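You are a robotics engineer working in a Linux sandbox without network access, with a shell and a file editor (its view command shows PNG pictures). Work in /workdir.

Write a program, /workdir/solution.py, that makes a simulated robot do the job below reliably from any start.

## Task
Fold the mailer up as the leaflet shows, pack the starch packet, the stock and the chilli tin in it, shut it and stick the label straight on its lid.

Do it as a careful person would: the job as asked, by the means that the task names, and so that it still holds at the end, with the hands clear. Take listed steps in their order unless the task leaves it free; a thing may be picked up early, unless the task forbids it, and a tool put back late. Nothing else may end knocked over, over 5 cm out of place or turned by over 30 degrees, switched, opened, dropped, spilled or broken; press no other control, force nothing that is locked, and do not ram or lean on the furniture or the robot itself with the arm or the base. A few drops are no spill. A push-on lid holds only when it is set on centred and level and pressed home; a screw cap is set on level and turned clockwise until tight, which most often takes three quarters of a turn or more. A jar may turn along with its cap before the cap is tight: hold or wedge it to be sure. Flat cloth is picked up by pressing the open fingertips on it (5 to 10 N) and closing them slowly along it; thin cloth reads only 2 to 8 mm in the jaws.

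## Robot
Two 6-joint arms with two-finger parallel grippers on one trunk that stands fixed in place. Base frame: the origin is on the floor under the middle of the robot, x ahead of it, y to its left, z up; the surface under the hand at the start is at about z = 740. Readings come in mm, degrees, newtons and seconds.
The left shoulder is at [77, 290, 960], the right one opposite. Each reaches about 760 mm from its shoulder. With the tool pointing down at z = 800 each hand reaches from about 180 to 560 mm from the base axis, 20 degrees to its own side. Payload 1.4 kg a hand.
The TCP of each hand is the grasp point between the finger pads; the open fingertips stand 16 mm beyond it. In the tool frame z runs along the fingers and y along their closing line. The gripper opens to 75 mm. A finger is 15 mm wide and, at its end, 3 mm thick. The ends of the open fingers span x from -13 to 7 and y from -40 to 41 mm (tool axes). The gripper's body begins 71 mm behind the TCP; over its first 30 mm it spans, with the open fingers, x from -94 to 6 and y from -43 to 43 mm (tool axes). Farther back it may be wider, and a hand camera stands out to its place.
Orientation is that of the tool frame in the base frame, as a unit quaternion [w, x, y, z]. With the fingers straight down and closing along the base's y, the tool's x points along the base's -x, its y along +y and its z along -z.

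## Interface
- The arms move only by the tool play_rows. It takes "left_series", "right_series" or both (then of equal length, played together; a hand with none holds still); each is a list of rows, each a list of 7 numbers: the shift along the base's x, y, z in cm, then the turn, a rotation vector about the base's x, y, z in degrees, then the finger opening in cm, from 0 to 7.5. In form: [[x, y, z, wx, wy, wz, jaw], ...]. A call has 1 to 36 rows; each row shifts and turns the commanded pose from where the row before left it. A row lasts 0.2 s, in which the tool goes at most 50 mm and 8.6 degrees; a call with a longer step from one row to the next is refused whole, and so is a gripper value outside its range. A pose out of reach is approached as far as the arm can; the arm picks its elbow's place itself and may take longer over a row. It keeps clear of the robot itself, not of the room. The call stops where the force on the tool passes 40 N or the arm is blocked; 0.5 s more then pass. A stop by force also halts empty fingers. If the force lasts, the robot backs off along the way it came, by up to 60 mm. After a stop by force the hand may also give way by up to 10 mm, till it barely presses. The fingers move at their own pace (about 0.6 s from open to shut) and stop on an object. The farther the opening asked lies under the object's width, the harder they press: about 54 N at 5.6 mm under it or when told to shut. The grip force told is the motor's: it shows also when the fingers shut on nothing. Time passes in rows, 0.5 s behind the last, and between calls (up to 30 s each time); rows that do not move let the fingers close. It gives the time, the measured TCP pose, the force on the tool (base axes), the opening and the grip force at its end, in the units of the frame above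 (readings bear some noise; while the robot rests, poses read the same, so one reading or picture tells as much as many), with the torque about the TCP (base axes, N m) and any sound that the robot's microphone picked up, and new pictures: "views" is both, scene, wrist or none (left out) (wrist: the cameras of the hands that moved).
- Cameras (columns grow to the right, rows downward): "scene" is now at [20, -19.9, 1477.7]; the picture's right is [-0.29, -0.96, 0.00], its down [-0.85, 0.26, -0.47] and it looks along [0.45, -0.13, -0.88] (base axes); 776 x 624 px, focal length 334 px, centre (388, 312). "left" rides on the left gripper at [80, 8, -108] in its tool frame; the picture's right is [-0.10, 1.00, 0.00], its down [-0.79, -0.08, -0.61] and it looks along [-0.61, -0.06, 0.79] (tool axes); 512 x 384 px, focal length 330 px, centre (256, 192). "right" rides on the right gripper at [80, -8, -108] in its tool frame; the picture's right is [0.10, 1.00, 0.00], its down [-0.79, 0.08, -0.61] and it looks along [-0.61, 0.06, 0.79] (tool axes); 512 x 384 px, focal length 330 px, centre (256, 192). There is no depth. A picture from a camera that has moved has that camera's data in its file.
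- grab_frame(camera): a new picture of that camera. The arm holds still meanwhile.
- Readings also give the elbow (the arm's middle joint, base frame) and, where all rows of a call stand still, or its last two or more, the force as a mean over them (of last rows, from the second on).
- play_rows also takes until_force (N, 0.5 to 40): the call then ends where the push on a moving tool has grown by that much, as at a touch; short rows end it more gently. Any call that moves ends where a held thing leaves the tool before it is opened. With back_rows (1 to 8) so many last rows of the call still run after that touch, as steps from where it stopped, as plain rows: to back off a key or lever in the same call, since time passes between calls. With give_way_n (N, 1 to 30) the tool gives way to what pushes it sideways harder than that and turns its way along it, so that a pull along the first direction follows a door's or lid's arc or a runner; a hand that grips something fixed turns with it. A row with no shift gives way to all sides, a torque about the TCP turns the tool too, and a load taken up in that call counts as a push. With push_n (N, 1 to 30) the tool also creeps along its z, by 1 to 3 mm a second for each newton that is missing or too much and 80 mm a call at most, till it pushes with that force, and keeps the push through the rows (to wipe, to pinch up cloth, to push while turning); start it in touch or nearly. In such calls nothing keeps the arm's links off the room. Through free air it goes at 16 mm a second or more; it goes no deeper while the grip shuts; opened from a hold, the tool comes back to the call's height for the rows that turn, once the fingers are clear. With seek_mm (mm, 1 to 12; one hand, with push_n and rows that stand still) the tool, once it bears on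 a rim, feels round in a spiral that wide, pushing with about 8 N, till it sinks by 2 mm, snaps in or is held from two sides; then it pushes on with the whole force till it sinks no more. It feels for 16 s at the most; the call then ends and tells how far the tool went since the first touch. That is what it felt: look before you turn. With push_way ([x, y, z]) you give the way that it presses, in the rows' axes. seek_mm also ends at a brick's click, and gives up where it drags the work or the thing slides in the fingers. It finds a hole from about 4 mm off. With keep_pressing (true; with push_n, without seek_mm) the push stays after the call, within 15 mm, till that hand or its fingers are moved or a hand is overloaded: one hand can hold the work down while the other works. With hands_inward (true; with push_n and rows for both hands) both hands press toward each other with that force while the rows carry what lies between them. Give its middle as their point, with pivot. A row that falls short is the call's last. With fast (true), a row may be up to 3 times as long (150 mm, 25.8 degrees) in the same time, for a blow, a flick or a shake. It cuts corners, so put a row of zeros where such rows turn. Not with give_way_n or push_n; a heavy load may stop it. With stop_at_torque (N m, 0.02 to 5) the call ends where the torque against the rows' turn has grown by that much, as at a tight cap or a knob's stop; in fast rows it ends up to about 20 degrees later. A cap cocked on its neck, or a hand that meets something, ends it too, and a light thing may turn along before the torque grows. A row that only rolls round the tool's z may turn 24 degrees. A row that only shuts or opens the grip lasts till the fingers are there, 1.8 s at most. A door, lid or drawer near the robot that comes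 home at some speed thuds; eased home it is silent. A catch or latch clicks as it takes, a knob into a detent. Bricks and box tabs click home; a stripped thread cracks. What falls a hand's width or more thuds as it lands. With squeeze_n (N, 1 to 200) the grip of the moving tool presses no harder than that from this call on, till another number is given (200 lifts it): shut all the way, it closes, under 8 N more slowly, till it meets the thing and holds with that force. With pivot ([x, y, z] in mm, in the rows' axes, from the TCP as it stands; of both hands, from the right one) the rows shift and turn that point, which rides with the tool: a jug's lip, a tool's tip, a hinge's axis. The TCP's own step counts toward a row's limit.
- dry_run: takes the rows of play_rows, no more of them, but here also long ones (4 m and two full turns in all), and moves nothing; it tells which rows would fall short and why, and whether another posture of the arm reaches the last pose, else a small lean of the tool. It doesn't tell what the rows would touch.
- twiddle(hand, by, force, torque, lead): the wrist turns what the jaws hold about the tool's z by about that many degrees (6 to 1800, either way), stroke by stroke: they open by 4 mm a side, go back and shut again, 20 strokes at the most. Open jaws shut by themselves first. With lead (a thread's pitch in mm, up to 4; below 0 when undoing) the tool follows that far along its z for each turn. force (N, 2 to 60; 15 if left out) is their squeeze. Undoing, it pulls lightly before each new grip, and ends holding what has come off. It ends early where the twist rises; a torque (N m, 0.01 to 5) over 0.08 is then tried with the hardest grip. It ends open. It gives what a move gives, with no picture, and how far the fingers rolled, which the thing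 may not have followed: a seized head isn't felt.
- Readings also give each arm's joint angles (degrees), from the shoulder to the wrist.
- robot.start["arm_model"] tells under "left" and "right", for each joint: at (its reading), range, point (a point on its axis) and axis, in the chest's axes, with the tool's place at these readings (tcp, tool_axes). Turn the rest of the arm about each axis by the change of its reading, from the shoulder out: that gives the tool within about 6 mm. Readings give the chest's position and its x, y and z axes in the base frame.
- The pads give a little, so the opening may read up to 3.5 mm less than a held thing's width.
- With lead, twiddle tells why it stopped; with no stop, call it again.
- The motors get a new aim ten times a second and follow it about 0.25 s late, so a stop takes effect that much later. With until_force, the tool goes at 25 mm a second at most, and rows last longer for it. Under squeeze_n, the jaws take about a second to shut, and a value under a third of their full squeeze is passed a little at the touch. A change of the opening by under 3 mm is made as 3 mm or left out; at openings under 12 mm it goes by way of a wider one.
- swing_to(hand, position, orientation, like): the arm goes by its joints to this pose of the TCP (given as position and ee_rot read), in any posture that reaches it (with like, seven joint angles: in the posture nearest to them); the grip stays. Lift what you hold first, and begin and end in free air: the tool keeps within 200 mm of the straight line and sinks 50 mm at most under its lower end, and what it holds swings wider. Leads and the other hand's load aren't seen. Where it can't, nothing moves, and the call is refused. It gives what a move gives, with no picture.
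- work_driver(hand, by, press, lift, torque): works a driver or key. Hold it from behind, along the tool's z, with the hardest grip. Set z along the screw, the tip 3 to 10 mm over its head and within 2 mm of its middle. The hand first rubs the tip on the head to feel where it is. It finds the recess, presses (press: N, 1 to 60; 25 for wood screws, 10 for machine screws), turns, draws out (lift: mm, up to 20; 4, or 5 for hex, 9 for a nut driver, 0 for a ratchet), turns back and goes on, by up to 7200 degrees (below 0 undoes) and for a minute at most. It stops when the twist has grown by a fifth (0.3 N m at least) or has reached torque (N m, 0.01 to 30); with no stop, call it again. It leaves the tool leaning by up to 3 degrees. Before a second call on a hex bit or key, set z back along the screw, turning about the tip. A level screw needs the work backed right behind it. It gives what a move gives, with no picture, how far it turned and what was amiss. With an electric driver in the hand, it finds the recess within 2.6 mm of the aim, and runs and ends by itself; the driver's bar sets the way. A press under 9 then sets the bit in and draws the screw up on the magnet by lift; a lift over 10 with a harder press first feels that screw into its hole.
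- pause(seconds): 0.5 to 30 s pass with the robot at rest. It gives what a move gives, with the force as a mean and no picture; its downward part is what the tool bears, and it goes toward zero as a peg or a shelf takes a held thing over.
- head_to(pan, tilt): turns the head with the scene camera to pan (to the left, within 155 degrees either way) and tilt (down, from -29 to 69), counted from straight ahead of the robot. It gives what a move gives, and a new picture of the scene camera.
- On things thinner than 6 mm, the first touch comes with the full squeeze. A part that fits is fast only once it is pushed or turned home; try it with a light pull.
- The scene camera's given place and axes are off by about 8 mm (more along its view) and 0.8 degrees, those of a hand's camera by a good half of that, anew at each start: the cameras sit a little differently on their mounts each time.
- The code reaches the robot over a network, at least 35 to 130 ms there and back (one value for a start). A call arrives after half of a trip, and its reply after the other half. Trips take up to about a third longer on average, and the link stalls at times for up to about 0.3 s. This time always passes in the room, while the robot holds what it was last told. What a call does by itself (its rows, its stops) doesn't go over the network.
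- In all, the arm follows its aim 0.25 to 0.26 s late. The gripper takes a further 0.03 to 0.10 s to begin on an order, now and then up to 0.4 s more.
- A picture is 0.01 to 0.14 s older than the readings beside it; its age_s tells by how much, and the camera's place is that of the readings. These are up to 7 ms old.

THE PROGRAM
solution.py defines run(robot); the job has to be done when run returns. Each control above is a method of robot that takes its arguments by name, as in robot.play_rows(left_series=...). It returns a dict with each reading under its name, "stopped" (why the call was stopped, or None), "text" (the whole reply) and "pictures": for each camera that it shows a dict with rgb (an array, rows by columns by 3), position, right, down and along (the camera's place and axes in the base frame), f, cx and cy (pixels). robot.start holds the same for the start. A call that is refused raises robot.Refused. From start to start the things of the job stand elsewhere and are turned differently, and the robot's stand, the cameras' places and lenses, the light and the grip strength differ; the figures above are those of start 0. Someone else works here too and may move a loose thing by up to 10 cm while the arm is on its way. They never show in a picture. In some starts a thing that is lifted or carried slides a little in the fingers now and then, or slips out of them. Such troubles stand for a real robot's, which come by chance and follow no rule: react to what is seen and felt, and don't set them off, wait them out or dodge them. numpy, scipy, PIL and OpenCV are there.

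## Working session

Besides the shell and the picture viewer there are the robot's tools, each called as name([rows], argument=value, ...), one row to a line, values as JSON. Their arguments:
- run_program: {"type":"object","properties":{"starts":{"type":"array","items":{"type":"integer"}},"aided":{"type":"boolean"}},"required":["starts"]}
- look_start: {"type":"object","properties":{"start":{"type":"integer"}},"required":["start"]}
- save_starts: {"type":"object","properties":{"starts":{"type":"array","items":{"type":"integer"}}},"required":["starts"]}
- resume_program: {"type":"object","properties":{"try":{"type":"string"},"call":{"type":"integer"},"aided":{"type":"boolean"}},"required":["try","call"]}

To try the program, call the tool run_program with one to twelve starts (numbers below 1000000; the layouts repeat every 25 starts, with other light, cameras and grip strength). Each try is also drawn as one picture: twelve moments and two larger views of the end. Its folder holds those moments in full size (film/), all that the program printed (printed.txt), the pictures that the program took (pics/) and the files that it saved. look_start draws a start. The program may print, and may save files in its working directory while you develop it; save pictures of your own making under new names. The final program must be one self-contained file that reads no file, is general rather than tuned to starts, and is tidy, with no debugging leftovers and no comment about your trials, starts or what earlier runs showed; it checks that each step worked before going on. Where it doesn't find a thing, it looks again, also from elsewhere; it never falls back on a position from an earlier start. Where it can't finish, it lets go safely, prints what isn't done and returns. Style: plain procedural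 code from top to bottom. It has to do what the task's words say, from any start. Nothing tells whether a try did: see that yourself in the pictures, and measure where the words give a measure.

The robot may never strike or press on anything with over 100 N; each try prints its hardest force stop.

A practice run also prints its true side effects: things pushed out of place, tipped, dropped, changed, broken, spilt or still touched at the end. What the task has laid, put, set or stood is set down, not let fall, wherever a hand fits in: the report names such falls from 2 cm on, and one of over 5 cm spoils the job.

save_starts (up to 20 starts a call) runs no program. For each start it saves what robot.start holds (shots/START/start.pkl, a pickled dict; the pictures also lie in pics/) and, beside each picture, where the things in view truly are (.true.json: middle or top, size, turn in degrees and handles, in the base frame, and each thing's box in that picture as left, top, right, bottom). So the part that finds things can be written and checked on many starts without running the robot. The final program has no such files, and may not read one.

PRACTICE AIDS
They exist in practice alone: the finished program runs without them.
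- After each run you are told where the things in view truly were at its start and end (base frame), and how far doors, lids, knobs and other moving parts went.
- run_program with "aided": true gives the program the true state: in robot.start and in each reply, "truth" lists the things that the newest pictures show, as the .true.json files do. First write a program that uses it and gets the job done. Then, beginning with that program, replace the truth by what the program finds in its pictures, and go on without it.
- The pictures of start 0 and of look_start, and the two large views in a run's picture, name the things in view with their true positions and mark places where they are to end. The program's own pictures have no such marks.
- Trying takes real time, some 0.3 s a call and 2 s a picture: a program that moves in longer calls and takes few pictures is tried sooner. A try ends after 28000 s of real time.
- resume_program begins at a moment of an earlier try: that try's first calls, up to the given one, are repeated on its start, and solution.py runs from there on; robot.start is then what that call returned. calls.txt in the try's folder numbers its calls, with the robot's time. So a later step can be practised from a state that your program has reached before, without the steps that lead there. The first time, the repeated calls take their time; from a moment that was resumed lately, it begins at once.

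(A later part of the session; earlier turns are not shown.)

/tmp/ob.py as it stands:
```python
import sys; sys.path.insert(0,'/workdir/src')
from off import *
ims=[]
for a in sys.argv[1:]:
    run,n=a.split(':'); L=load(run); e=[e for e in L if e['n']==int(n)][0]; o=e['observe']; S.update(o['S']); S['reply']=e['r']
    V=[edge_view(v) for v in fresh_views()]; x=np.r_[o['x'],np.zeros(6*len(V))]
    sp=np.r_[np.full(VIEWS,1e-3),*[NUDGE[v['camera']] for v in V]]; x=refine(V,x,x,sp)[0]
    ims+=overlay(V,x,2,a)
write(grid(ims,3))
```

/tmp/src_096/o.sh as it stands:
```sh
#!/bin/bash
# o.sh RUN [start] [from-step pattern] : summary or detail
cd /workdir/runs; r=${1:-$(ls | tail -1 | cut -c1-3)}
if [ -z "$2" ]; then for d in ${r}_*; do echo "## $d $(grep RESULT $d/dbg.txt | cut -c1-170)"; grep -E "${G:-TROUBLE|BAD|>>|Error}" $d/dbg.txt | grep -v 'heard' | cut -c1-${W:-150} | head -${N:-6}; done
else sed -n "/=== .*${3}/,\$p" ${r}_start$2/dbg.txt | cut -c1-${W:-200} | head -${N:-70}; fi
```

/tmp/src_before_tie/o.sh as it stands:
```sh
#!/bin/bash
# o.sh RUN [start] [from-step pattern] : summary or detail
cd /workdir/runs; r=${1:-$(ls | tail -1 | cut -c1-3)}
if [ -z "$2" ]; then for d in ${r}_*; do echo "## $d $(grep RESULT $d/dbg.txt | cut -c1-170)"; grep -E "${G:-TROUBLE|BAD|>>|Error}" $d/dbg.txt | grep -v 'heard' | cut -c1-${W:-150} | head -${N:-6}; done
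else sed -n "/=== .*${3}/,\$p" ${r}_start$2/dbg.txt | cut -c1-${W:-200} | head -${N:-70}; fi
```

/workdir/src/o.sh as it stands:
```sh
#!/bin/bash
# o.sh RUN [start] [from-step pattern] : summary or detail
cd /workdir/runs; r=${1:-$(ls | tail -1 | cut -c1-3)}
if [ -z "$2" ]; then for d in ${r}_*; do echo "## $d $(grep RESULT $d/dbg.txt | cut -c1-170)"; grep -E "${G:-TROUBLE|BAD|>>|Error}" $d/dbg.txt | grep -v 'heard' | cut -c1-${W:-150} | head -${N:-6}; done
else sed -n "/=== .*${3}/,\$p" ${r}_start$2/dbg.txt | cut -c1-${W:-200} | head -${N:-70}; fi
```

View /workdir/runs/096_start222/film.png

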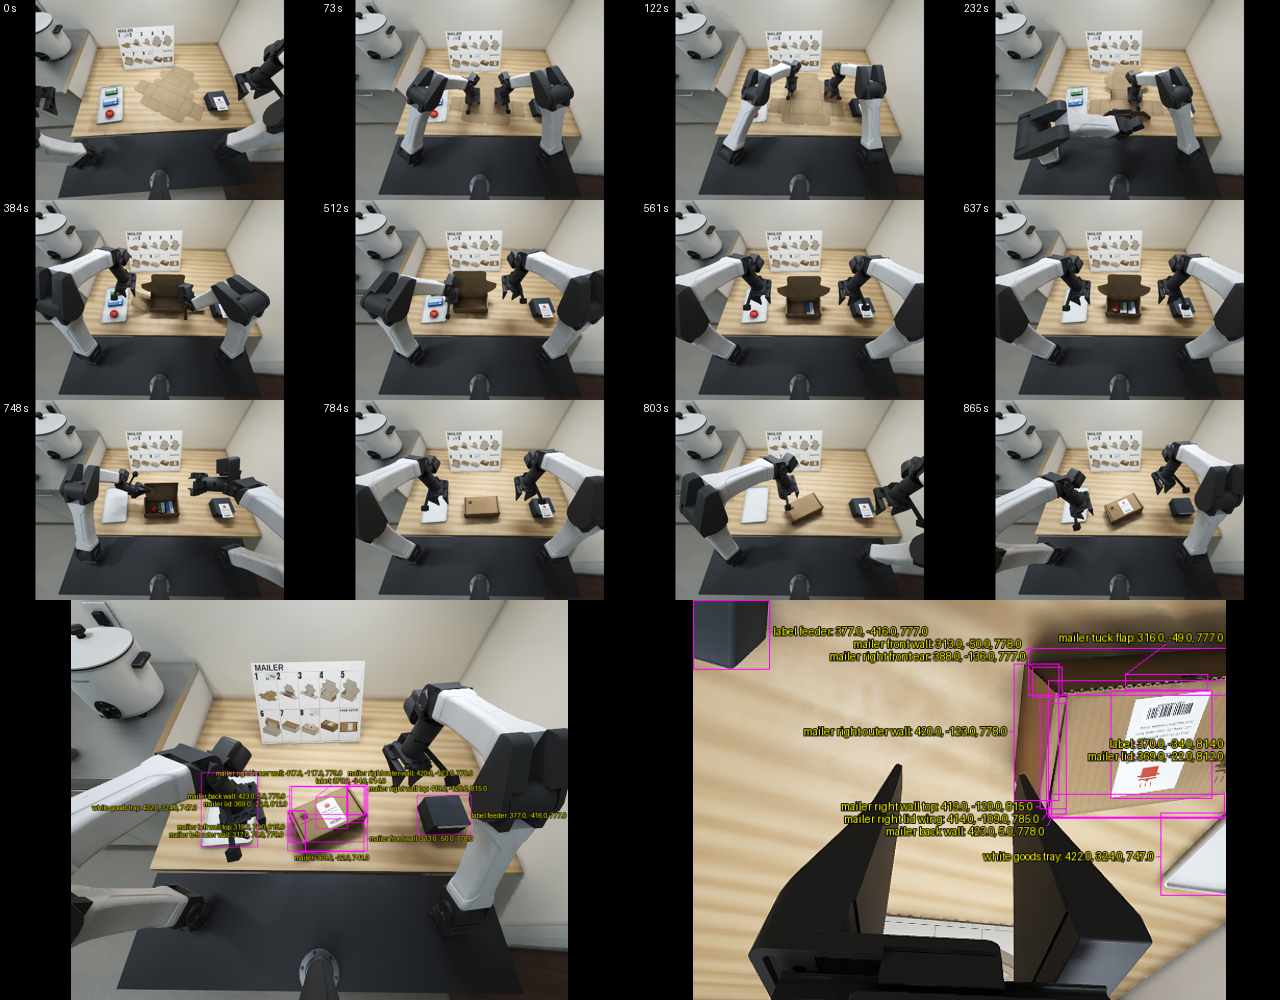

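```bash
cd /workdir; N=60 W=190 src/o.sh 096 212 "bend the tuck" | sed -E 's/ (sta|sto|chi)\[[^]]*\]//g' | head -70; N=30 W=190 src/o.sh 096 214 "bend the tuck" | sed -E 's/ (sta|sto|chi)\[[^]]*\]//g' | head -30
```

```text
=== bend the tuck flap: call 288 t=772.6
#289 bend_tuck:1504 R[103 -127 289]e[2 1 -1]F[0 0 0]w50 M[-1 2 0]
#290 bend_tuck:1505 R[87 -58 222]e[-1 -1 2]F[-1 -1 0]w2.1 M[-1 2 0]
#291 bend_tuck:1507 R[51 -58 200]e[-3 -1 0]F[-2 -1 4]w2.1 M[2 2 0] TK=83
#292 bend_tuck:1508 R[60 -59 216]e[-3 -2 1]F[-4 -2 0]w2.1 M[2 2 0] TK=46
#293 bend_tuck/let_go:778 R[24 -113 261]e[-3 0 2]F[2 1 0]w44 M[2 2 0] TK=41
#294 bend_tuck:1510 R[13 -134 282]e[-1 0 6]F[0 1 -3]w44 M[2 2 0]
   VISION BAD q=0.54 at [376. -11.   3.] err[-1.8 -1.8 -0.5] TK-37 1.2s
   TROUBLE bend the tuck flap: the tuck flap does not bend
#295 recover/withdraw:790 R[13 -134 282]e[0 0 0]F[0 1 0]w44 M[2 2 0]
#296 recover/hold_on:747 L[71 65 143]e[2 3 6]F[-2 1 1]w7.0/50 M[2 2 0]
#297 recover/look:659 R[-55 -216 175]e[-1 0 -5]F[-3 0 -1]w50 M[2 2 0]
   see q=0.56 at [378.  -9.   3.] err[-0.1 -0.5 -0.3] TK+8 1.6s
#298 bend_tuck:1504 R[24 -129 272]e[1 -3 2]F[4 -1 1]w50 M[0 0 0]
#299 bend_tuck:1505 R[65 -55 211]e[-2 1 -3]F[-1 -1 1]w2.1 M[0 0 0] TK=45
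#300 bend_tuck:1507 R[55 -56 199]e[0 0 0]F[0 -2 4]w2.1 M[0 -1 1] TK=82
#301 bend_tuck:1508 R[66 -55 212]e[-2 0 -3]F[-1 -1 0]w2.1 M[-1 -1 0] TK=44
#302 bend_tuck/let_go:778 R[33 -110 262]e[0 1 2]F[2 1 1]w44 M[-1 -1 0]
#303 bend_tuck:1510 R[21 -130 276]e[1 2 0]F[1 0 -2]w44 M[-1 -1 0]
   VISION BAD q=0.58 at [377. -11.   3.] err[ 0.  -1.1 -0.3] TK-20 1.2s
   TROUBLE bend the tuck flap: the tuck flap does not bend
#304 recover/withdraw:790 R[21 -130 277]e[0 0 1]F[0 1 -2]w44 M[0 1 0]
#305 recover/hold_on:747 L[72 66 143]e[2 2 6]F[-1 1 1]w6.9/50 M[0 1 0]
#306 recover/look:659 R[-53 -217 180]e[-2 -2 0]F[-3 1 -1]w50 M[0 1 0]
   VISION BAD q=0.64 at [378. -10.   3.] err[ 1.2  0.2 -0.3] TK-20 1.3s
#307 bend_tuck:1504 R[61 -126 288]e[0 -1 -1]F[-1 0 -2]w50 M[0 0 0]
#308 bend_tuck:1505 R[68 -62 224]e[0 -2 4]F[-1 0 1]w0.0 M[5 1 3]
   TROUBLE bend the tuck flap: the fingers missed the tuck flap
#309 recover/withdraw:788 R[61 -100 267]e[0 1 1]F[-1 0 -2]w36 M[3 1 1]
#310 recover/withdraw:790 R[62 -100 267]e[0 1 1]F[-1 0 -2]w36 M[3 1 1]
#311 recover/hold_on:747 L[71 65 143]e[3 4 6]F[0 1 1]w6.9/50 M[3 1 1]
#312 recover/look:659 R[-57 -214 180]e[1 1 0]F[-1 0 1]w51 M[3 1 1]
   see q=0.67 at [382. -10.   4.] err[ 0.9 -0.8 -0.1] TK+6 1.6s
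#313 bend_tuck:1504 R[19 -128 272]e[-2 -1 2]F[2 -1 2]w51 M[-1 1 0]
#314 bend_tuck:1505 R[64 -55 211]e[-1 1 -4]F[-2 -1 -1]w2.1 M[-1 1 0]
#315 bend_tuck:1507 R[54 -56 198]e[1 0 -1]F[0 -2 4]w2.1 M[0 0 1] TK=84
#316 bend_tuck:1508 R[64 -56 211]e[0 0 -4]F[-4 -2 0]w2.1 M[-1 0 1] TK=46
#317 bend_tuck/let_go:778 R[30 -110 257]e[3 2 -2]F[-1 1 -2]w44 M[-1 0 1]
#318 bend_tuck:1510 R[18 -132 276]e[4 1 1]F[0 1 -2]w44 M[-1 0 1]
   see q=0.68 at [382. -12.   4.] err[ 0.9 -1.6 -1.1]  1.3s
=== tuck the lid in: call 318 t=860.9
#319 tuck_lid_in/fold_tuck_under:1545 L[13 65 121]e[-4 3 3]F[1 2 7]w6.9/50 R[-5 -201 280]e[-2 1 0]F[-3 0 -2]w70 M[-1 2 1] LID=41 LT=88.9
   see q=0.61 at [382. -11.   4.] err[ 1.3 -1.3 -1. ]  0.9s
#320 tuck_lid_in/fold_tuck_under:1549 R[-34 -40 200]e[-4 1 -3]F[1 0 2]w70 M[-1 1 1]
#321 tuck_lid_in/fold_tuck_under:1550 R[-28 -42 172]e[1 -2 3]F[1 1 3]w70 M[-1 1 1]
#322 fold_tuck_under/push:1541 L[8 64 118]e[-9 2 1]F[2 1 5]w7.0/50 R[-18 -44 134]e[-6 -3 0]F[-3 -1 3]w61 M[-1 1 1] LID=45 TK=100
   see q=0.56 at [382.  -8.   5.] err[ 1.3  1.7 -0.6]  1.0s
#323 fold_tuck_under/push:1541 L[10 65 117]e[-6 3 0]F[-2 2 7]w7.0/51 R[-20 -41 124]e[-2 -3 3]F[-4 -2 5]w51 M[0 -2 1] TK=108
   see q=0.60 at [383. -10.   5.] err[ 1.2  0.2 -0.7]  0.8s
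#324 tuck_lid_in:1564 L[-18 147 164]e[0 0 4]F[0 -1 -2]w44 M[2 1 0] LW=103
   see q=0.67 at [388. -10.   4.] err[ 2.7 -0.9 -0.4]  0.5s
#325 tuck_lid_in:1567 R[-37 -41 92]e[1 1 2]F[0 1 4]w51 M[1 3 1] LID=67 TK=104 LT=88.5 RT=90.0
#326 tuck_lid_in:1568 R[-52 -43 104]e[6 -2 0]F[-2 0 1]w70 M[-3 1 0] LI=90.9
=== press the lid home: call 326 t=886.4
#327 press_lid:1575 R[-58 -42 80]e[3 -2 -1]F[0 1 0]w72 M[-3 1 0] LID=92 TK=88 RI=89.5
#328 press_lid:1576 R[-59 -43 142]e[3 -3 3]F[0 0 -2]w72 M[-3 1 0]
#329 press_lid/look:659 L[-46 213 184]e[0 -1 4]F[-1 0 0]w50 R[-48 -217 182]e[1 -2 2]F[-1 0 -1]w50 M[-3 1 0]
   see q=0.69 at [386. -12.   4.] err[ 1.  -2.6 -0.6] TK+11 2.5s
=== turn the mailer: call 329 t=896.7
#330 turn_mailer/drag:848 L[21 64 104]e[-1 2 1]F[1 0 1]w50 R[-20 -68 102]e[1 -1 0]F[1 0 2]w50 M[-1 3 1]
=== bend the tuck flap: call 265 t=736.4
#266 bend_tuck:1504 R[100 -126 292]e[2 1 2]F[-8 -1 -4]w52 M[0 1 0]
#267 bend_tuck:1505 R[86 -56 219]e[-1 -1 -1]F[-5 -1 0]w2.0 M[0 1 0] TK=3
#268 bend_tuck:1507 L[67 66 141]e[2 3 4]F[-1 2 0]w6.6/52 R[53 -58 198]e[-2 -2 -1]F[0 -3 3]w2.0 M[2 2 0] TK=84
#269 bend_tuck:1508 R[63 -58 213]e[-1 -1 -2]F[-3 -2 0]w2.0 M[2 2 0] TK=47
#270 bend_tuck/let_go:778 R[27 -112 260]e[-2 1 1]F[0 1 -1]w44 M[2 2 0] TK=41
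#271 bend_tuck:1510 R[14 -133 278]e[-3 1 2]F[0 0 -3]w44 M[2 2 0]
   VISION BAD q=0.44 at [381. -11.   2.] err[-2.7 -0.1 -0.2] LID-5 TK-14 1.5s
   TROUBLE bend the tuck flap: the tuck flap does not bend
#272 recover/withdraw:790 R[14 -133 278]e[0 0 0]F[0 1 -2]w44 M[3 0 0]
#273 recover/hold_on:747 L[68 66 141]e[3 3 4]F[0 1 1]w6.6/52 M[3 0 0]
#274 recover/look:659 R[-54 -215 176]e[0 0 -4]F[-3 0 -2]w50 M[3 0 0]
   see q=0.55 at [383. -10.   2.] err[-1.   0.2 -0.2] LID-5 TK+12 1.2s
#275 bend_tuck:1504 R[25 -126 270]e[0 -1 2]F[2 0 2]w50 M[1 0 0]
#276 bend_tuck:1505 R[68 -55 207]e[-1 0 -5]F[-2 -2 0]w2.0 M[2 -1 1] TK=47
#277 bend_tuck:1507 R[60 -56 198]e[0 -1 -2]F[-1 -1 3]w2.0 M[2 -1 1] TK=81
#278 bend_tuck:1508 R[70 -56 209]e[-2 -2 -6]F[-5 -2 -2]w2.0 M[1 -1 0] TK=43
#279 bend_tuck/let_go:778 R[40 -110 262]e[0 1 1]F[1 1 -2]w44 M[1 -1 0]
#280 bend_tuck:1510 R[28 -132 279]e[0 0 0]F[0 0 -1]w44 M[1 -1 0]
   see q=0.65 at [383. -12.   2.] err[-0.2 -0.4  0.2] LID-6 TK+12 1.5s
=== tuck the lid in: call 280 t=782.4
#281 tuck_lid_in/fold_tuck_under:1545 L[8 66 117]e[-3 2 4]F[-2 4 10]w6.6/52 R[-2 -199 279]e[1 1 -1]F[-2 2 -1]w70 M[0 0 1] LID=46
   see q=0.54 at [383. -12.   2.] err[-0.3 -1.  -1.3] TK+8 0.8s
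#282 tuck_lid_in/fold_tuck_under:1549 R[-45 -38 185]e[-2 2 -2]F[0 1 3]w70 M[0 1 1]
#283 tuck_lid_in/fold_tuck_under:1550 R[-37 -40 158]e[0 0 3]F[-1 1 3]w70 M[0 1 1] TK=48
#284 fold_tuck_under/push:1541 L[2 66 113]e[-8 1 1]F[1 1 7]w6.6/52 R[-25 -41 124]e[-5 -3 -3]F[-3 -1 3]w61 M[2 -1 1] LID=50 TK=96
   see q=0.41 at [390. -15.   3.] err[ 4.1 -1.9 -0.1]  0.8s
#285 fold_tuck_under/push:1541 L[4 67 112]e[-5 2 -1]F[-2 2 6]w6.6/52 R[-25 -41 114]e[-4 1 1]F[-4 -1 7]w52 M[-2 2 1] TK=108
   see q=0.52 at [388. -13.   2.] err[ 0.4  0.  -1.8]  0.8s
#286 fold_tuck_under/push:1541 L[4 67 111]e[-5 1 -1]F[-2 1 7]w6.6/52 R[-21 -40 112]e[0 -1 2]F[0 0 4]w48 M[0 0 2] TK=118
```

```bash
cd /workdir; cat src/p5.py; N=40 W=190 src/o.sh 096 223 "raise the front" | sed -E 's/ (sta|sto|chi)\[[^]]*\]//g' | head -30
```

```text
# ---------------------------------------------------------------- grips

def unit(vector):
    return np.divide(vector, np.linalg.norm(vector) + 1e-9)


def hold(side, force):
    """Presses the mailer to the table where this hand has it."""
    S['holds'] = {side: pressing(S['aim'][side], force)}
    move({side: [S['holds'][side]]}, 5)


def hold_on():
    """Presses again after a stop, which eases both hands."""
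    for side, held in S['holds'].items():
        move({side: [held]}, 6, rest=2)


def hold_down(side, u, v, R, jaw, force=20):
    """Holds the card to the table with both fingertips."""
    move({side: rise(side) + [pose(side, [u, v, 130], R, jaw), pose(side, [u, v, 25], R, jaw)]}, free=True)
    move({side: [pose(side, [u, v, 3], R, jaw)]}, 5)
    hold(side, force)


def hold_by_side_panel(side):
    hold_down(side, -25, 182, tool(0, 5), 46)


def keep_up(side, limit=18):
    require(np.linalg.norm(tip_error(side)) < limit, 'a hand is held back')


def holds_card(side):
    return 0.8 < opening(side) < 12


def pinch(side, aim, far=70):
    move({side: [backed(aim, far, 36), backed(aim, 45, 36)]}, free=True)
    move({side: [backed(aim, 0, 36)] + [backed(aim, 0, 0)] * 4}, 12, squeeze_n=200)
    require(holds_card(side), 'the fingers missed the card')


def let_go(side, jaw=36, far=80):
    aim = S['aim'][side]
    S['holds'].pop(side, None)
    move({side: [backed(aim, 0)] * 2 + [backed(aim, 0, jaw)] * 3 + [backed(aim, far, jaw)]}, 20)


def withdraw(side):
    """Opens a hand and draws it back and up from wherever it has got to."""
    S['holds'].pop(side, None)
    aim = S['aim'][side] = *measured(side), opening(side), NO_PUSH
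    jaw = 0 if side == RIGHT and S['label'] is not None else max(36, opening(side))
    if aim[0][2] < TABLE + 170 or jaw > aim[2]:
        with suppress(Trouble):
            move({side: [backed(aim, 0, jaw)] * 3 + [backed(aim, 60, jaw)]}, 15)
    with suppress(Trouble):
        move({side: rise(side, 170)}, 20)


def release(side):
    """Takes a hand off the mailer, if it is still low."""
    if S['aim'][side][0][2] < TABLE + 100:
        let_go(side, max(36, opening(side)))
        move({side: rise(side, 170)})


def place_of(x):
    return x[[0, 1, 5]]


def frame_at(place):
    return np.array([*place[:2], TABLE]), spin(2, place[2])


def carry(hands, goal):
    """Takes the mailer, held by these hands, to a place (x, y, yaw) on the table."""
    (origin, axes), start = mailer_frame(), place_of(S['mailer'])

    def aim_at(side, share, height):
        p, R = S['aim'][side][:2]
        there, turned = frame_at(start + share * (goal - start))
        return there + turned @ axes.T @ (p - origin) + height * UP, turned @ axes.T @ R, 0, NO_PUSH

    move({side: [aim_at(side, *stage) for stage in ((0, 3), (0.33, 3), (0.67, 3), (1, 3), (1, 0))] for side in hands}, 10)
    S['mailer'][[0, 1, 5]] = goal


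def flap_aim(side, hinge, out, yaw, finger, jaw, a, r, lean, inward=0, along=0):
    """A finger behind a flap at angle a, r from its level crease, pushing toward the crease and along the arc."""
    c, s = cos_sin(a)
    radial, tangent = c * np.array([*out, 0]) + s * UP, c * UP - s * np.array([*out, 0])
    R = tool(yaw, lean, np.degrees(np.arctan2(-out[1], -out[0])))
    return pose(side, np.array([*hinge, 1.5]) + r * radial, R, jaw, finger, along * tangent - inward * radial)


def fold(side, aim_at, angles, force):
    """Pushes a stiff flap through the angles, and harder where the finger lags; the holding hand bears against the push."""
    held, extra = S['holds'][-side], 0
    for first, last in zip(angles, angles[1:]):
        for stroke in (np.linspace(first, last, 4)[1:], [last] * 3):
            aims = [aim_at(a, force(a) + extra) for a in stroke]
            pushes = [aim[3] * [1, 1, 0] for aim in aims]
            move({side: aims, -side: [(*held[:3], held[3] - unit(push) * min(np.linalg.norm(push), -held[3][2] / 5)) for push in pushes]}, 8)
            lag = -tip_error(side) @ unit(S['aim'][side][3])
            extra = np.clip(extra + 0.17 * lag, -2.5, 4)
            if lag < 9:
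                break


# ---------------------------------------------------------------- front and back walls, ears

def drag(places, point, force):
    """One stroke of both hands, lightly pressed on the mailer, that takes it through three places."""
    spots = {side: [pose(side, point, tool(0, 15, -60), 50, 1, frame=frame_at(place - [0, 0, places[1, 2]])) for place in places] for side in HANDS}
    move({side: [raised(spots[side][0], 100), raised(spots[side][0], 20)] for side in HANDS}, free=True)
    move({side: [spots[side][0], pressing(spots[side][0], force)] for side in HANDS}, 6)
    for stage in (1, 2):
        pulls = {side: 3.5 * unit(spots[side][stage][0] - spots[side][stage - 1][0]) for side in HANDS}
        move({side: [(*spot[:3], pulls[side] - force * UP) for spot in spots[side][stage - 1:stage + 1]] for side in HANDS}, 6, rest=1)
    for _ in range(2):
        lags = {side: -tip_error(side) * [1, 1, 0] for side in HANDS}
        if max(map(np.linalg.norm, lags.values())) > 5:
            move({side: [(*spots[side][2][:3], S['aim'][side][3] + 0.15 * lags[side])] for side in HANDS}, 6, rest=2)
    S['mailer'][[0, 1, 5]] = places[2]
    ends = {side: (spots[side][2][0] + tip_error(side), *spots[side][2][1:]) for side in HANDS}
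    move({side: [ends[side], raised(ends[side], 110)] for side in HANDS}, 25, free=True, views='both')
    observe(shift=15)


def drag_blank(goal):
    """A stroke toward the goal that keeps the flat blank clear of other things."""
    start = place_of(S['mailer'])
    share = min(1, 28 / (abs(goal[2] - start[2]) + 1e-6))
    middle, end = (roomy_place(*(start + part * (goal - start))[:2], [start[2] + part * (goal[2] - start[2])]) for part in (share / 2, share))
    drag(np.array([start, middle, goal if share == 1 else end]), [0, 105, 3], 4)


def align_blank(tolerance=20):
    goal, last = roomy_place(400, 0, np.arange(-12, 13, 3)), np.inf
    for _ in range(8):
        miss = np.linalg.norm((place_of(S['mailer']) - goal) * [1, 1, 3])
        if miss < tolerance or (miss < 70 and miss > last - 10):
            break
        last = miss
        drag_blank(goal)
    require(abs(S['mailer'][5]) < 25, 'the blank does not slide into place')


def back_ear_aim(side, wall, lean):
    c, s = cos_sin(wall)
    return pose(side, [61.5 + 40 * c - 25 * s, 110, 1.5 + 40 * s + 25 * c], tool(0, lean), 0)


def fold_back_ear(side):
    """Lifts a back ear's edge with a finger pad and folds it flat over, so that it springs back to upright."""
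    ear, low = ('back ear', side), (15, 19, 11)[S['tries'] % 3]

    def aim(a, r, lean, inward=0, along=0):
        return flap_aim(side, (92, 110), (0, 1), 0, 1, 50, a, r, lean, inward, along)

    if angle(ear) > 75:
        return
    align_blank(70)
    if angle(('back ear', -side)) > 70:
        pinch(-side, back_ear_aim(-side, 0, 0))
        hold(-side, 15)
    else:
        hold_down(-side, 70, 70, tool(0, 15), 75)
    move({side: [raised(aim(0, 68, low), 110), raised(aim(0, 68, low), 22)]}, free=True)
    move({side: [aim(0, 68, low, 0, -3)] * 2}, 4)
    move({side: [aim(0, 55, low, 0, -3), aim(0, 55, low, 7, -2)]}, 4)
    move({side: [aim(0, 55, low, 7, 1)] + [aim(a, r, lean, inward, 2) for a, r, lean, inward in
                 ((10, 55, low, 7), (20, 55, low, 7), (30, 55, 20, 6), (40, 54, 30, 5), (50, 52, 45, 3), (55, 42, 50, 1))]}, 4)
    move({side: [aim(a, 39, 50, 0, 2) for a in (70, 90, 110, 130, 150, 170)]}, 7, rest=1)
    move({side: [aim(a, 39, 50) for a in (170, 140, 110, 80, 60)] + [aim(45, 84, 40)]}, 14)
    let_go(-side, max(36, opening(-side)))
    look({ear: (88, 8)}, {ear: (25, 20)})
    require(angle(ear) > 75, 'a back ear does not fold')


def tilt_back_wall(side, by):
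    move({side: [swung(S['aim'][side], [61.5, 0, 1.5], [0, -a, 0], 2) for a in np.linspace(0, by, 7)]}, 8)


def raise_back_wall():
    """Hand over hand by its ears; on the way the hands set the blank straight."""
    if angle('back') > 22:
        return
    align_blank(70)
    pinch(LEFT, back_ear_aim(LEFT, angle('back'), 0))
    tilt_back_wall(LEFT, 48 - angle('back'))
    pinch(RIGHT, back_ear_aim(RIGHT, 48, 0))
    carry(HANDS, roomy_place(388, 0, np.arange(-6, 7, 3), rear=268, nearest=385))
    let_go(LEFT)
    tilt_back_wall(RIGHT, 47)
    tilt_back_wall(RIGHT, -47)
    let_go(RIGHT)
    look({'back': (35, 12), 'lid': (-1, 3), ('back ear', LEFT): (90, 4), ('back ear', RIGHT): (90, 4)})
    require(angle('back') > 22, 'the back wall does not stay up')


def front_wall_aim(a, along=0, r=None, jaw=60):
    r = r or np.interp(a, [70, 110], [50, 54])
    return flap_aim(LEFT, (-61.5, 82), (-1, 0), -90, -1, jaw, a, r, np.interp(a, [45, 100, 140, 170], [43, 50, 50, 35]), 0, along)


def reach_under_front_wall(a):
    def aim(u, z, lean):
        return pose(LEFT, [u, 82, z], tool(-90, lean), 60, -1)

    move({LEFT: rise(LEFT) + [aim(-145, 125, 10), aim(-141, 65, 22)]}, free=True)
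    move({LEFT: [aim(-80 - 50 * cos_sin(a)[0], 50 * cos_sin(a)[1] - 3, 36), front_wall_aim(a)]}, 12)


def lift_front_wall():
    """Tips the blank back to get a finger under the front wall, presses it flat again, and holds it clear of that wall."""
    def holder(u, tilt=0, force=0):
        return pose(RIGHT, [61.5, 52, 0] + spin(1, tilt) @ [u - 61.5, 0, 3], tool(0, 5), 44, 0, -force * UP)

    pinch(RIGHT, back_ear_aim(RIGHT, angle('back'), 35))
    release(LEFT)
    tilt_back_wall(RIGHT, -22)
    reach_under_front_wall(42)
    tilt_back_wall(RIGHT, 6)
    let_go(RIGHT)
    move({RIGHT: rise(RIGHT) + [raised(holder(-20, 40), 50), holder(-20, 40)]}, free=True)
    move({RIGHT: [holder(-20, 30), holder(-20, 18, 1)]}, 6)
    shares = np.linspace(0, 1, 11)[1:]
    move({RIGHT: [holder(-20, 18 * (1 - share), 1 + 13 * share) for share in shares], LEFT: [front_wall_aim(42, 4.5 * share) for share in shares]}, 10)
    hold(RIGHT, 20)
    fold(LEFT, front_wall_aim, [42, 52, 66], lambda a: 5.5)
    move({LEFT: [front_wall_aim(55, 3)] + [front_wall_aim(46, 1, jaw=jaw) for jaw in (60, 45, 30, 15, 0, 0, 0)], RIGHT: [holder(-20, 0, 20)]}, 16, squeeze_n=200)
    require(holds_card(LEFT), 'the finger missed the front wall')
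    move({RIGHT: [holder(-20), raised(holder(-20), 20), raised(holder(23), 25)], LEFT: [S['aim'][LEFT]]}, 12, views='both')
    observe({'front': (45, 4)}, shift=10)
    move({RIGHT: [raised(holder(23), 15), holder(23)]}, 5)
    hold(RIGHT, 23)
    move({LEFT: [front_wall_aim(46, 1, jaw=jaw) for jaw in (15, 30, 45, 60)]})


def raise_front_wall():
    """Folds the front wall over until it springs back to upright."""
    def outcome(wall, width, ears):
        return {'front': (wall, width), 'back': (angle('back') - 3, 4), ('front ear', LEFT): (ears, 10), ('front ear', RIGHT): (ears, 10)}

    if angle('front') > 72:
        return
    release(RIGHT)
    if angle('front') < 33:
        lift_front_wall()
    else:
        hold_down(RIGHT, 23, 52, tool(0, 5), 44, 23)
        release(LEFT)
        reach_under_front_wall(min(angle('front') - 8, 42))
    fold(LEFT, front_wall_aim, [46, 65, 85, 105, 125, 140], lambda a: np.interp(a, [46, 65, 140], [3, 6, 8]))
    keep_up(LEFT, 26)
    hold(RIGHT, 10)
    fold(LEFT, front_wall_aim, [140, 150, 160, 170], lambda a: 8 + (a - 140) * 0.37)
    move({LEFT: [front_wall_aim(a, (a - 90) * 0.08) for a in (150, 130, 110, 90)] + [front_wall_aim(70, 0, 58), front_wall_aim(60, 0, 105)], RIGHT: [pressing(S['aim'][RIGHT], 20)]}, 10)
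    look(outcome(90, 7, -38), outcome(55, 12, -5), outcome(10, 12, 0))
    require(angle('front') > 72, 'the front wall does not stay up')


def fold_front_ear(side):
    """Sweeps a front ear into the jaws and rolls it in against the wall, so that it springs back to point at the lid."""
    ear = 'front ear', side

    def aim(wall, a, e, jaw=0, lean=8, height=42):
        """The outer finger at angle a round the ear's crease, the jaws turned to take an ear at angle e."""
        R = spin(1, wall - 90)
        return pose(side, [-61.5, 110, 1.5] + R @ spin(2, -a) @ [-1.5 * (jaw > 0), 39, height], R @ spin(2, -e) @ tool(90, lean, -90), jaw, 1)

    if -side not in S['holds']:
        hold_by_side_panel(-side)
    wall, now = angle('front'), angle(ear)
    first = next(e for e in np.arange(now, 90, 2) if min(leeway(side, aim(wall, now - 30, e, 66, -10)), leeway(side, aim(wall, e, e))) > 3)
    above = aim(wall, now - 30, first, 66, -10)
    move({side: rise(side, 150) + [aim(wall, now - 30, max(first, 50), 66, 0, 150), raised(above, 70), raised(above, 45)]}, free=True)
    move({side: [above, aim(wall, (now - 30 + first) / 2, first, 66, -10), aim(87, first, first, 66, 0)]
          + [aim(85, first, first, jaw) for jaw in (50, 35, 20, 8, 0, 0, 0)]}, 11, squeeze_n=200)
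    require(holds_card(side), 'the fingers missed a front ear')
    move({side: [aim(83, e, e) for e in np.linspace(first, 168, 12)]}, 10, rest=8)
    move({side: [aim(84, e, e) for e in (140, 120, 100, 86)]}, 12)
    let_go(side, 36, 70)
    look({ear: (85, 8), 'front': (87, 4)}, {ear: (10, 25), 'front': (87, 5)})
    require(angle(ear) > 72, 'a front ear does not stay in')


def fold_front_ears():
    for side in (RIGHT, LEFT):
        if angle(('front ear', side)) <= 72:
            fold_front_ear(side)
=== raise the front wall: call 56 t=159.7
#57 lift_front_wall/pinch:770 R[53 -115 83]e[1 -3 1]F[-1 -1 0]w35 M[0 2 0] FW=1
#58 lift_front_wall/pinch:771 L[-34 213 187]e[-2 1 7]F[-2 0 -1]w50 R[78 -111 43]e[0 1 -3]F[-1 -1 0]w2.1 M[-2 1 1]
#59 lift_front_wall/tilt_back_wall:915 L[-39 212 187]e[-2 1 7]F[-2 0 -1]w50 R[88 -112 35]e[0 1 -1]F[-5 -2 4]w2.1 M[3 2 1]t20
#60 lift_front_wall/reach_under_front_wall:944 L[-114 83 76]e[1 1 0]F[0 2 1]w59 M[3 2 1]t20
#61 lift_front_wall/reach_under_front_wall:945 L[-79 82 53]e[-1 1 -2]F[0 -1 1]w59 M[3 2 1]t20
#62 lift_front_wall/tilt_back_wall:915 R[86 -109 38]e[-1 3 -1]F[2 2 4]w2.1 M[3 2 0]t17
#63 lift_front_wall/let_go:778 L[-88 80 53]e[-2 0 -2]F[0 0 1]w59 R[55 -113 110]e[2 -1 -5]F[2 0 -1]w36 M[10 2 0]t30 BW=34
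#64 raise_front_wall/lift_front_wall:959 R[-9 -51 52]e[0 3 -3]F[1 0 1]w44 M[10 2 0]t30
#65 raise_front_wall/lift_front_wall:960 L[-81 81 53]e[-2 1 -2]F[0 0 0]w59 R[-19 -57 26]e[-1 -3 -2]F[1 -1 2]w44 M[3 2 0]t15 FW=6
#66 raise_front_wall/lift_front_wall:962 L[-82 80 52]e[-1 3 -4]F[-1 2 -2]w59 R[-21 -58 1]e[1 -1 -2]F[2 0 15]w44 M[3 4 -1] FW=38
#67 lift_front_wall/hold:741 R[-22 -58 0]e[0 -1 -3]F[2 -1 22]w44 M[3 4 -1]
#68 lift_front_wall/fold:836 L[-75 81 61]e[0 4 -1]F[-3 0 -6]w60 R[-26 -59 -1]e[-4 -3 -4]F[6 1 23]w44 M[3 4 -1] FW=47
#69 lift_front_wall/fold:836 L[-70 81 64]e[-5 4 -4]F[-5 4 -4]w60 R[-26 -59 -1]e[-4 -3 -4]F[6 0 24]w44 M[3 4 -1] FW=52
#70 raise_front_wall/lift_front_wall:965 L[-99 79 39]e[2 2 1]F[1 -1 1]w2.7 R[-22 -58 0]e[0 -1 -3]F[2 1 21]w44 M[3 4 -1] FW=46
   >> left hand out of reach, approached as far as the arm can row 6 (row 6: the arm would meet the robot's body; short by 5.0 mm and 0.0 degrees)
#71 raise_front_wall/lift_front_wall:965 L[-99 79 39]e[2 2 1]F[1 1 0]w2.7 R[-22 -58 0]e[0 -1 -3]F[1 0 22]w44 M[3 4 -1]
   >> left hand out of reach, approached as far as the arm can row 1 (row 1: the arm would meet the robot's body; short by 8.0 mm and 0.0 degrees)
#72 raise_front_wall/lift_front_wall:965 L[-99 79 39]e[2 2 1]F[0 2 1]w2.7 R[-22 -58 0]e[0 -1 -3]F[1 0 22]w44 M[3 4 -1]
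   >> left hand out of reach, approached as far as the arm can row 1 (row 1: the arm would meet the robot's body; short by 8.0 mm and 0.0 degrees)
#73 raise_front_wall/lift_front_wall:967 L[-99 79 39]e[2 2 1]F[0 0 1]w2.7 R[-22 -58 0]e[-42 -2 -28]F[-1 0 20]w44 M[3 4 -1]
   >> left hand out of reach, approached as far as the arm can row 1 (row 1: the arm would meet the robot's body; short by 8.0 mm and 0.0 degrees)
#74 raise_front_wall/lift_front_wall:967 L[-99 79 39]e[2 2 1]F[-1 1 1]w2.7 R[-21 -58 1]e[-42 -2 -27]F[4 -1 15]w44 M[3 4 -1]
   >> left hand out of reach, approached as far as the arm can row 1 (row 1: the arm would meet the robot's body; short by 8.0 mm and 0.0 degrees)
#75 raise_front_wall/lift_front_wall:967 L[-99 79 39]e[2 2 1]F[-1 1 1]w2.7 R[-21 -58 2]e[-41 -2 -26]F[3 2 12]w44 M[3 4 -1]
   >> left hand out of reach, approached as far as the arm can row 1 (row 1: the arm would meet the robot's body; short by 7.0 mm and 0.0 degrees)
#76 raise_front_wall/lift_front_wall:967 L[-99 79 39]e[2 2 1]F[0 0 2]w2.7 R[-21 -58 2]e[-42 -2 -26]F[1 0 10]w44 M[3 4 -1]
   >> left hand out of reach, approached as far as the arm can row 1 (row 1: the arm would meet the robot's body; short by 6.0 mm and 0.0 degrees)
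#77 raise_front_wall/lift_front_wall:967 L[-99 79 39]e[2 2 1]F[-1 1 1]w2.7 R[-21 -58 2]e[-41 -2 -26]F[0 -1 7]w44 M[3 4 -1]
   >> left hand out of reach, approached as far as the arm can row 1 (row 1: the arm would meet the robot's body; short by 8.0 mm and 0.0 degrees)
```

```bash
cd /workdir; N=80 W=170 src/o.sh 096 223 "raise the front" | sed -E 's/ (sta|sto|chi)\[[^]]*\]//g' | sed -n 30,52p;  N=80 W=170 src/o.sh 096 223 "raise the back" | grep -m2 see; python3 /tmp/ob.py 096_start214:271 096_start212:294
```

```text
   >> left hand out of reach, approached as far as the arm can row 1 (row 1: the arm would meet the robot's body; short by 8.0 mm and 0.0 degrees)
   TROUBLE raise the front wall: a pose is out of reach
#78 recover/withdraw:788 L[-109 78 45]e[31 0 -37]F[1 0 -3]w36 M[3 4 -1] FW=30
   >> left hand out of reach, approached as far as the arm can row 5 (row 5: the arm would meet the robot's body; short by 11.0 mm and 0.0 degrees)
#79 recover/withdraw:788 L[-109 78 45]e[31 0 -37]F[1 -1 -2]w36 M[3 4 -1]
   >> left hand out of reach, approached as far as the arm can row 1 (row 1: the arm would meet the robot's body; short by 22.0 mm and 1.0 degrees)
#80 recover/withdraw:790 L[-105 75 166]e[4 -3 8]F[1 1 -2]w36 M[3 4 -1] FW=23
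#81 recover/hold_on:747 R[-26 -60 -5]e[-4 -4 -8]F[2 -2 28]w44 M[3 4 -1]
#82 recover/look:659 L[-54 206 188]e[2 -4 8]F[-2 0 -1]w51 M[3 4 -1]
   see q=0.68 at [378.  11.  -2.] err[-0.6 -0.4 -0.5]  1.9s
#83 release/let_go:778 R[-43 -71 64]e[-15 -14 -19]F[0 1 -1]w44 M[0 0 1]
#84 raise_front_wall/release:797 R[-46 -73 135]e[-17 -16 -18]F[0 -1 -2]w44 M[0 0 1]
#85 lift_front_wall/pinch:770 R[39 -123 66]e[-16 -12 -16]F[-1 0 3]w36 M[0 0 1]
#86 lift_front_wall/pinch:771 R[82 -111 42]e[1 -1 -2]F[-1 -2 0]w2.1 M[-1 -2 1]
#87 lift_front_wall/tilt_back_wall:915 L[-57 208 188]e[3 -4 8]F[-1 1 0]w51 R[91 -111 33]e[0 -2 -1]F[-4 -2 2]w2.1 M[4 -2 1]t22
#88 lift_front_wall/reach_under_front_wall:944 L[-115 87 76]e[1 2 0]F[1 -1 2]w60 M[4 -2 1]t22
#89 lift_front_wall/reach_under_front_wall:945 L[-82 84 54]e[-2 0 -2]F[0 -2 1]w60 M[4 -2 1]t22
#90 lift_front_wall/tilt_back_wall:915 R[88 -110 36]e[0 -1 -1]F[4 3 3]w2.1 M[3 -2 1]t16
#91 lift_front_wall/let_go:778 L[-86 84 53]e[-2 0 -2]F[0 0 1]w60 R[58 -111 110]e[0 -2 -3]F[2 0 -2]w36 M[8 -2 1]t27
#92 raise_front_wall/lift_front_wall:959 R[-8 -49 54]e[-1 2 -1]F[1 0 1]w44 M[8 -2 1]t27
#93 raise_front_wall/lift_front_wall:960 L[-80 84 53]e[-2 0 -2]F[0 0 1]w60 R[-18 -56 22]e[-1 -6 -6]F[1 1 0]w44 M[2 -2 1]t12
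#94 raise_front_wall/lift_front_wall:962 L[-73 85 56]e[1 1 0]F[-1 1 -6]w60 R[-21 -57 1]e[-1 -7 -2]F[0 -1 17]w44 M[-1 -2 1] FW=46
#95 lift_front_wall/hold:741 R[-21 -57 0]e[-2 -7 -3]F[2 -1 24]w44 M[-1 -2 1]
   see q=0.64 at [375.   8.  -1.] err[-0.1 -1.9 -0.1]  1.2s
   see q=0.68 at [378.  11.  -2.] err[-0.6 -0.4 -0.5]  1.9s
```

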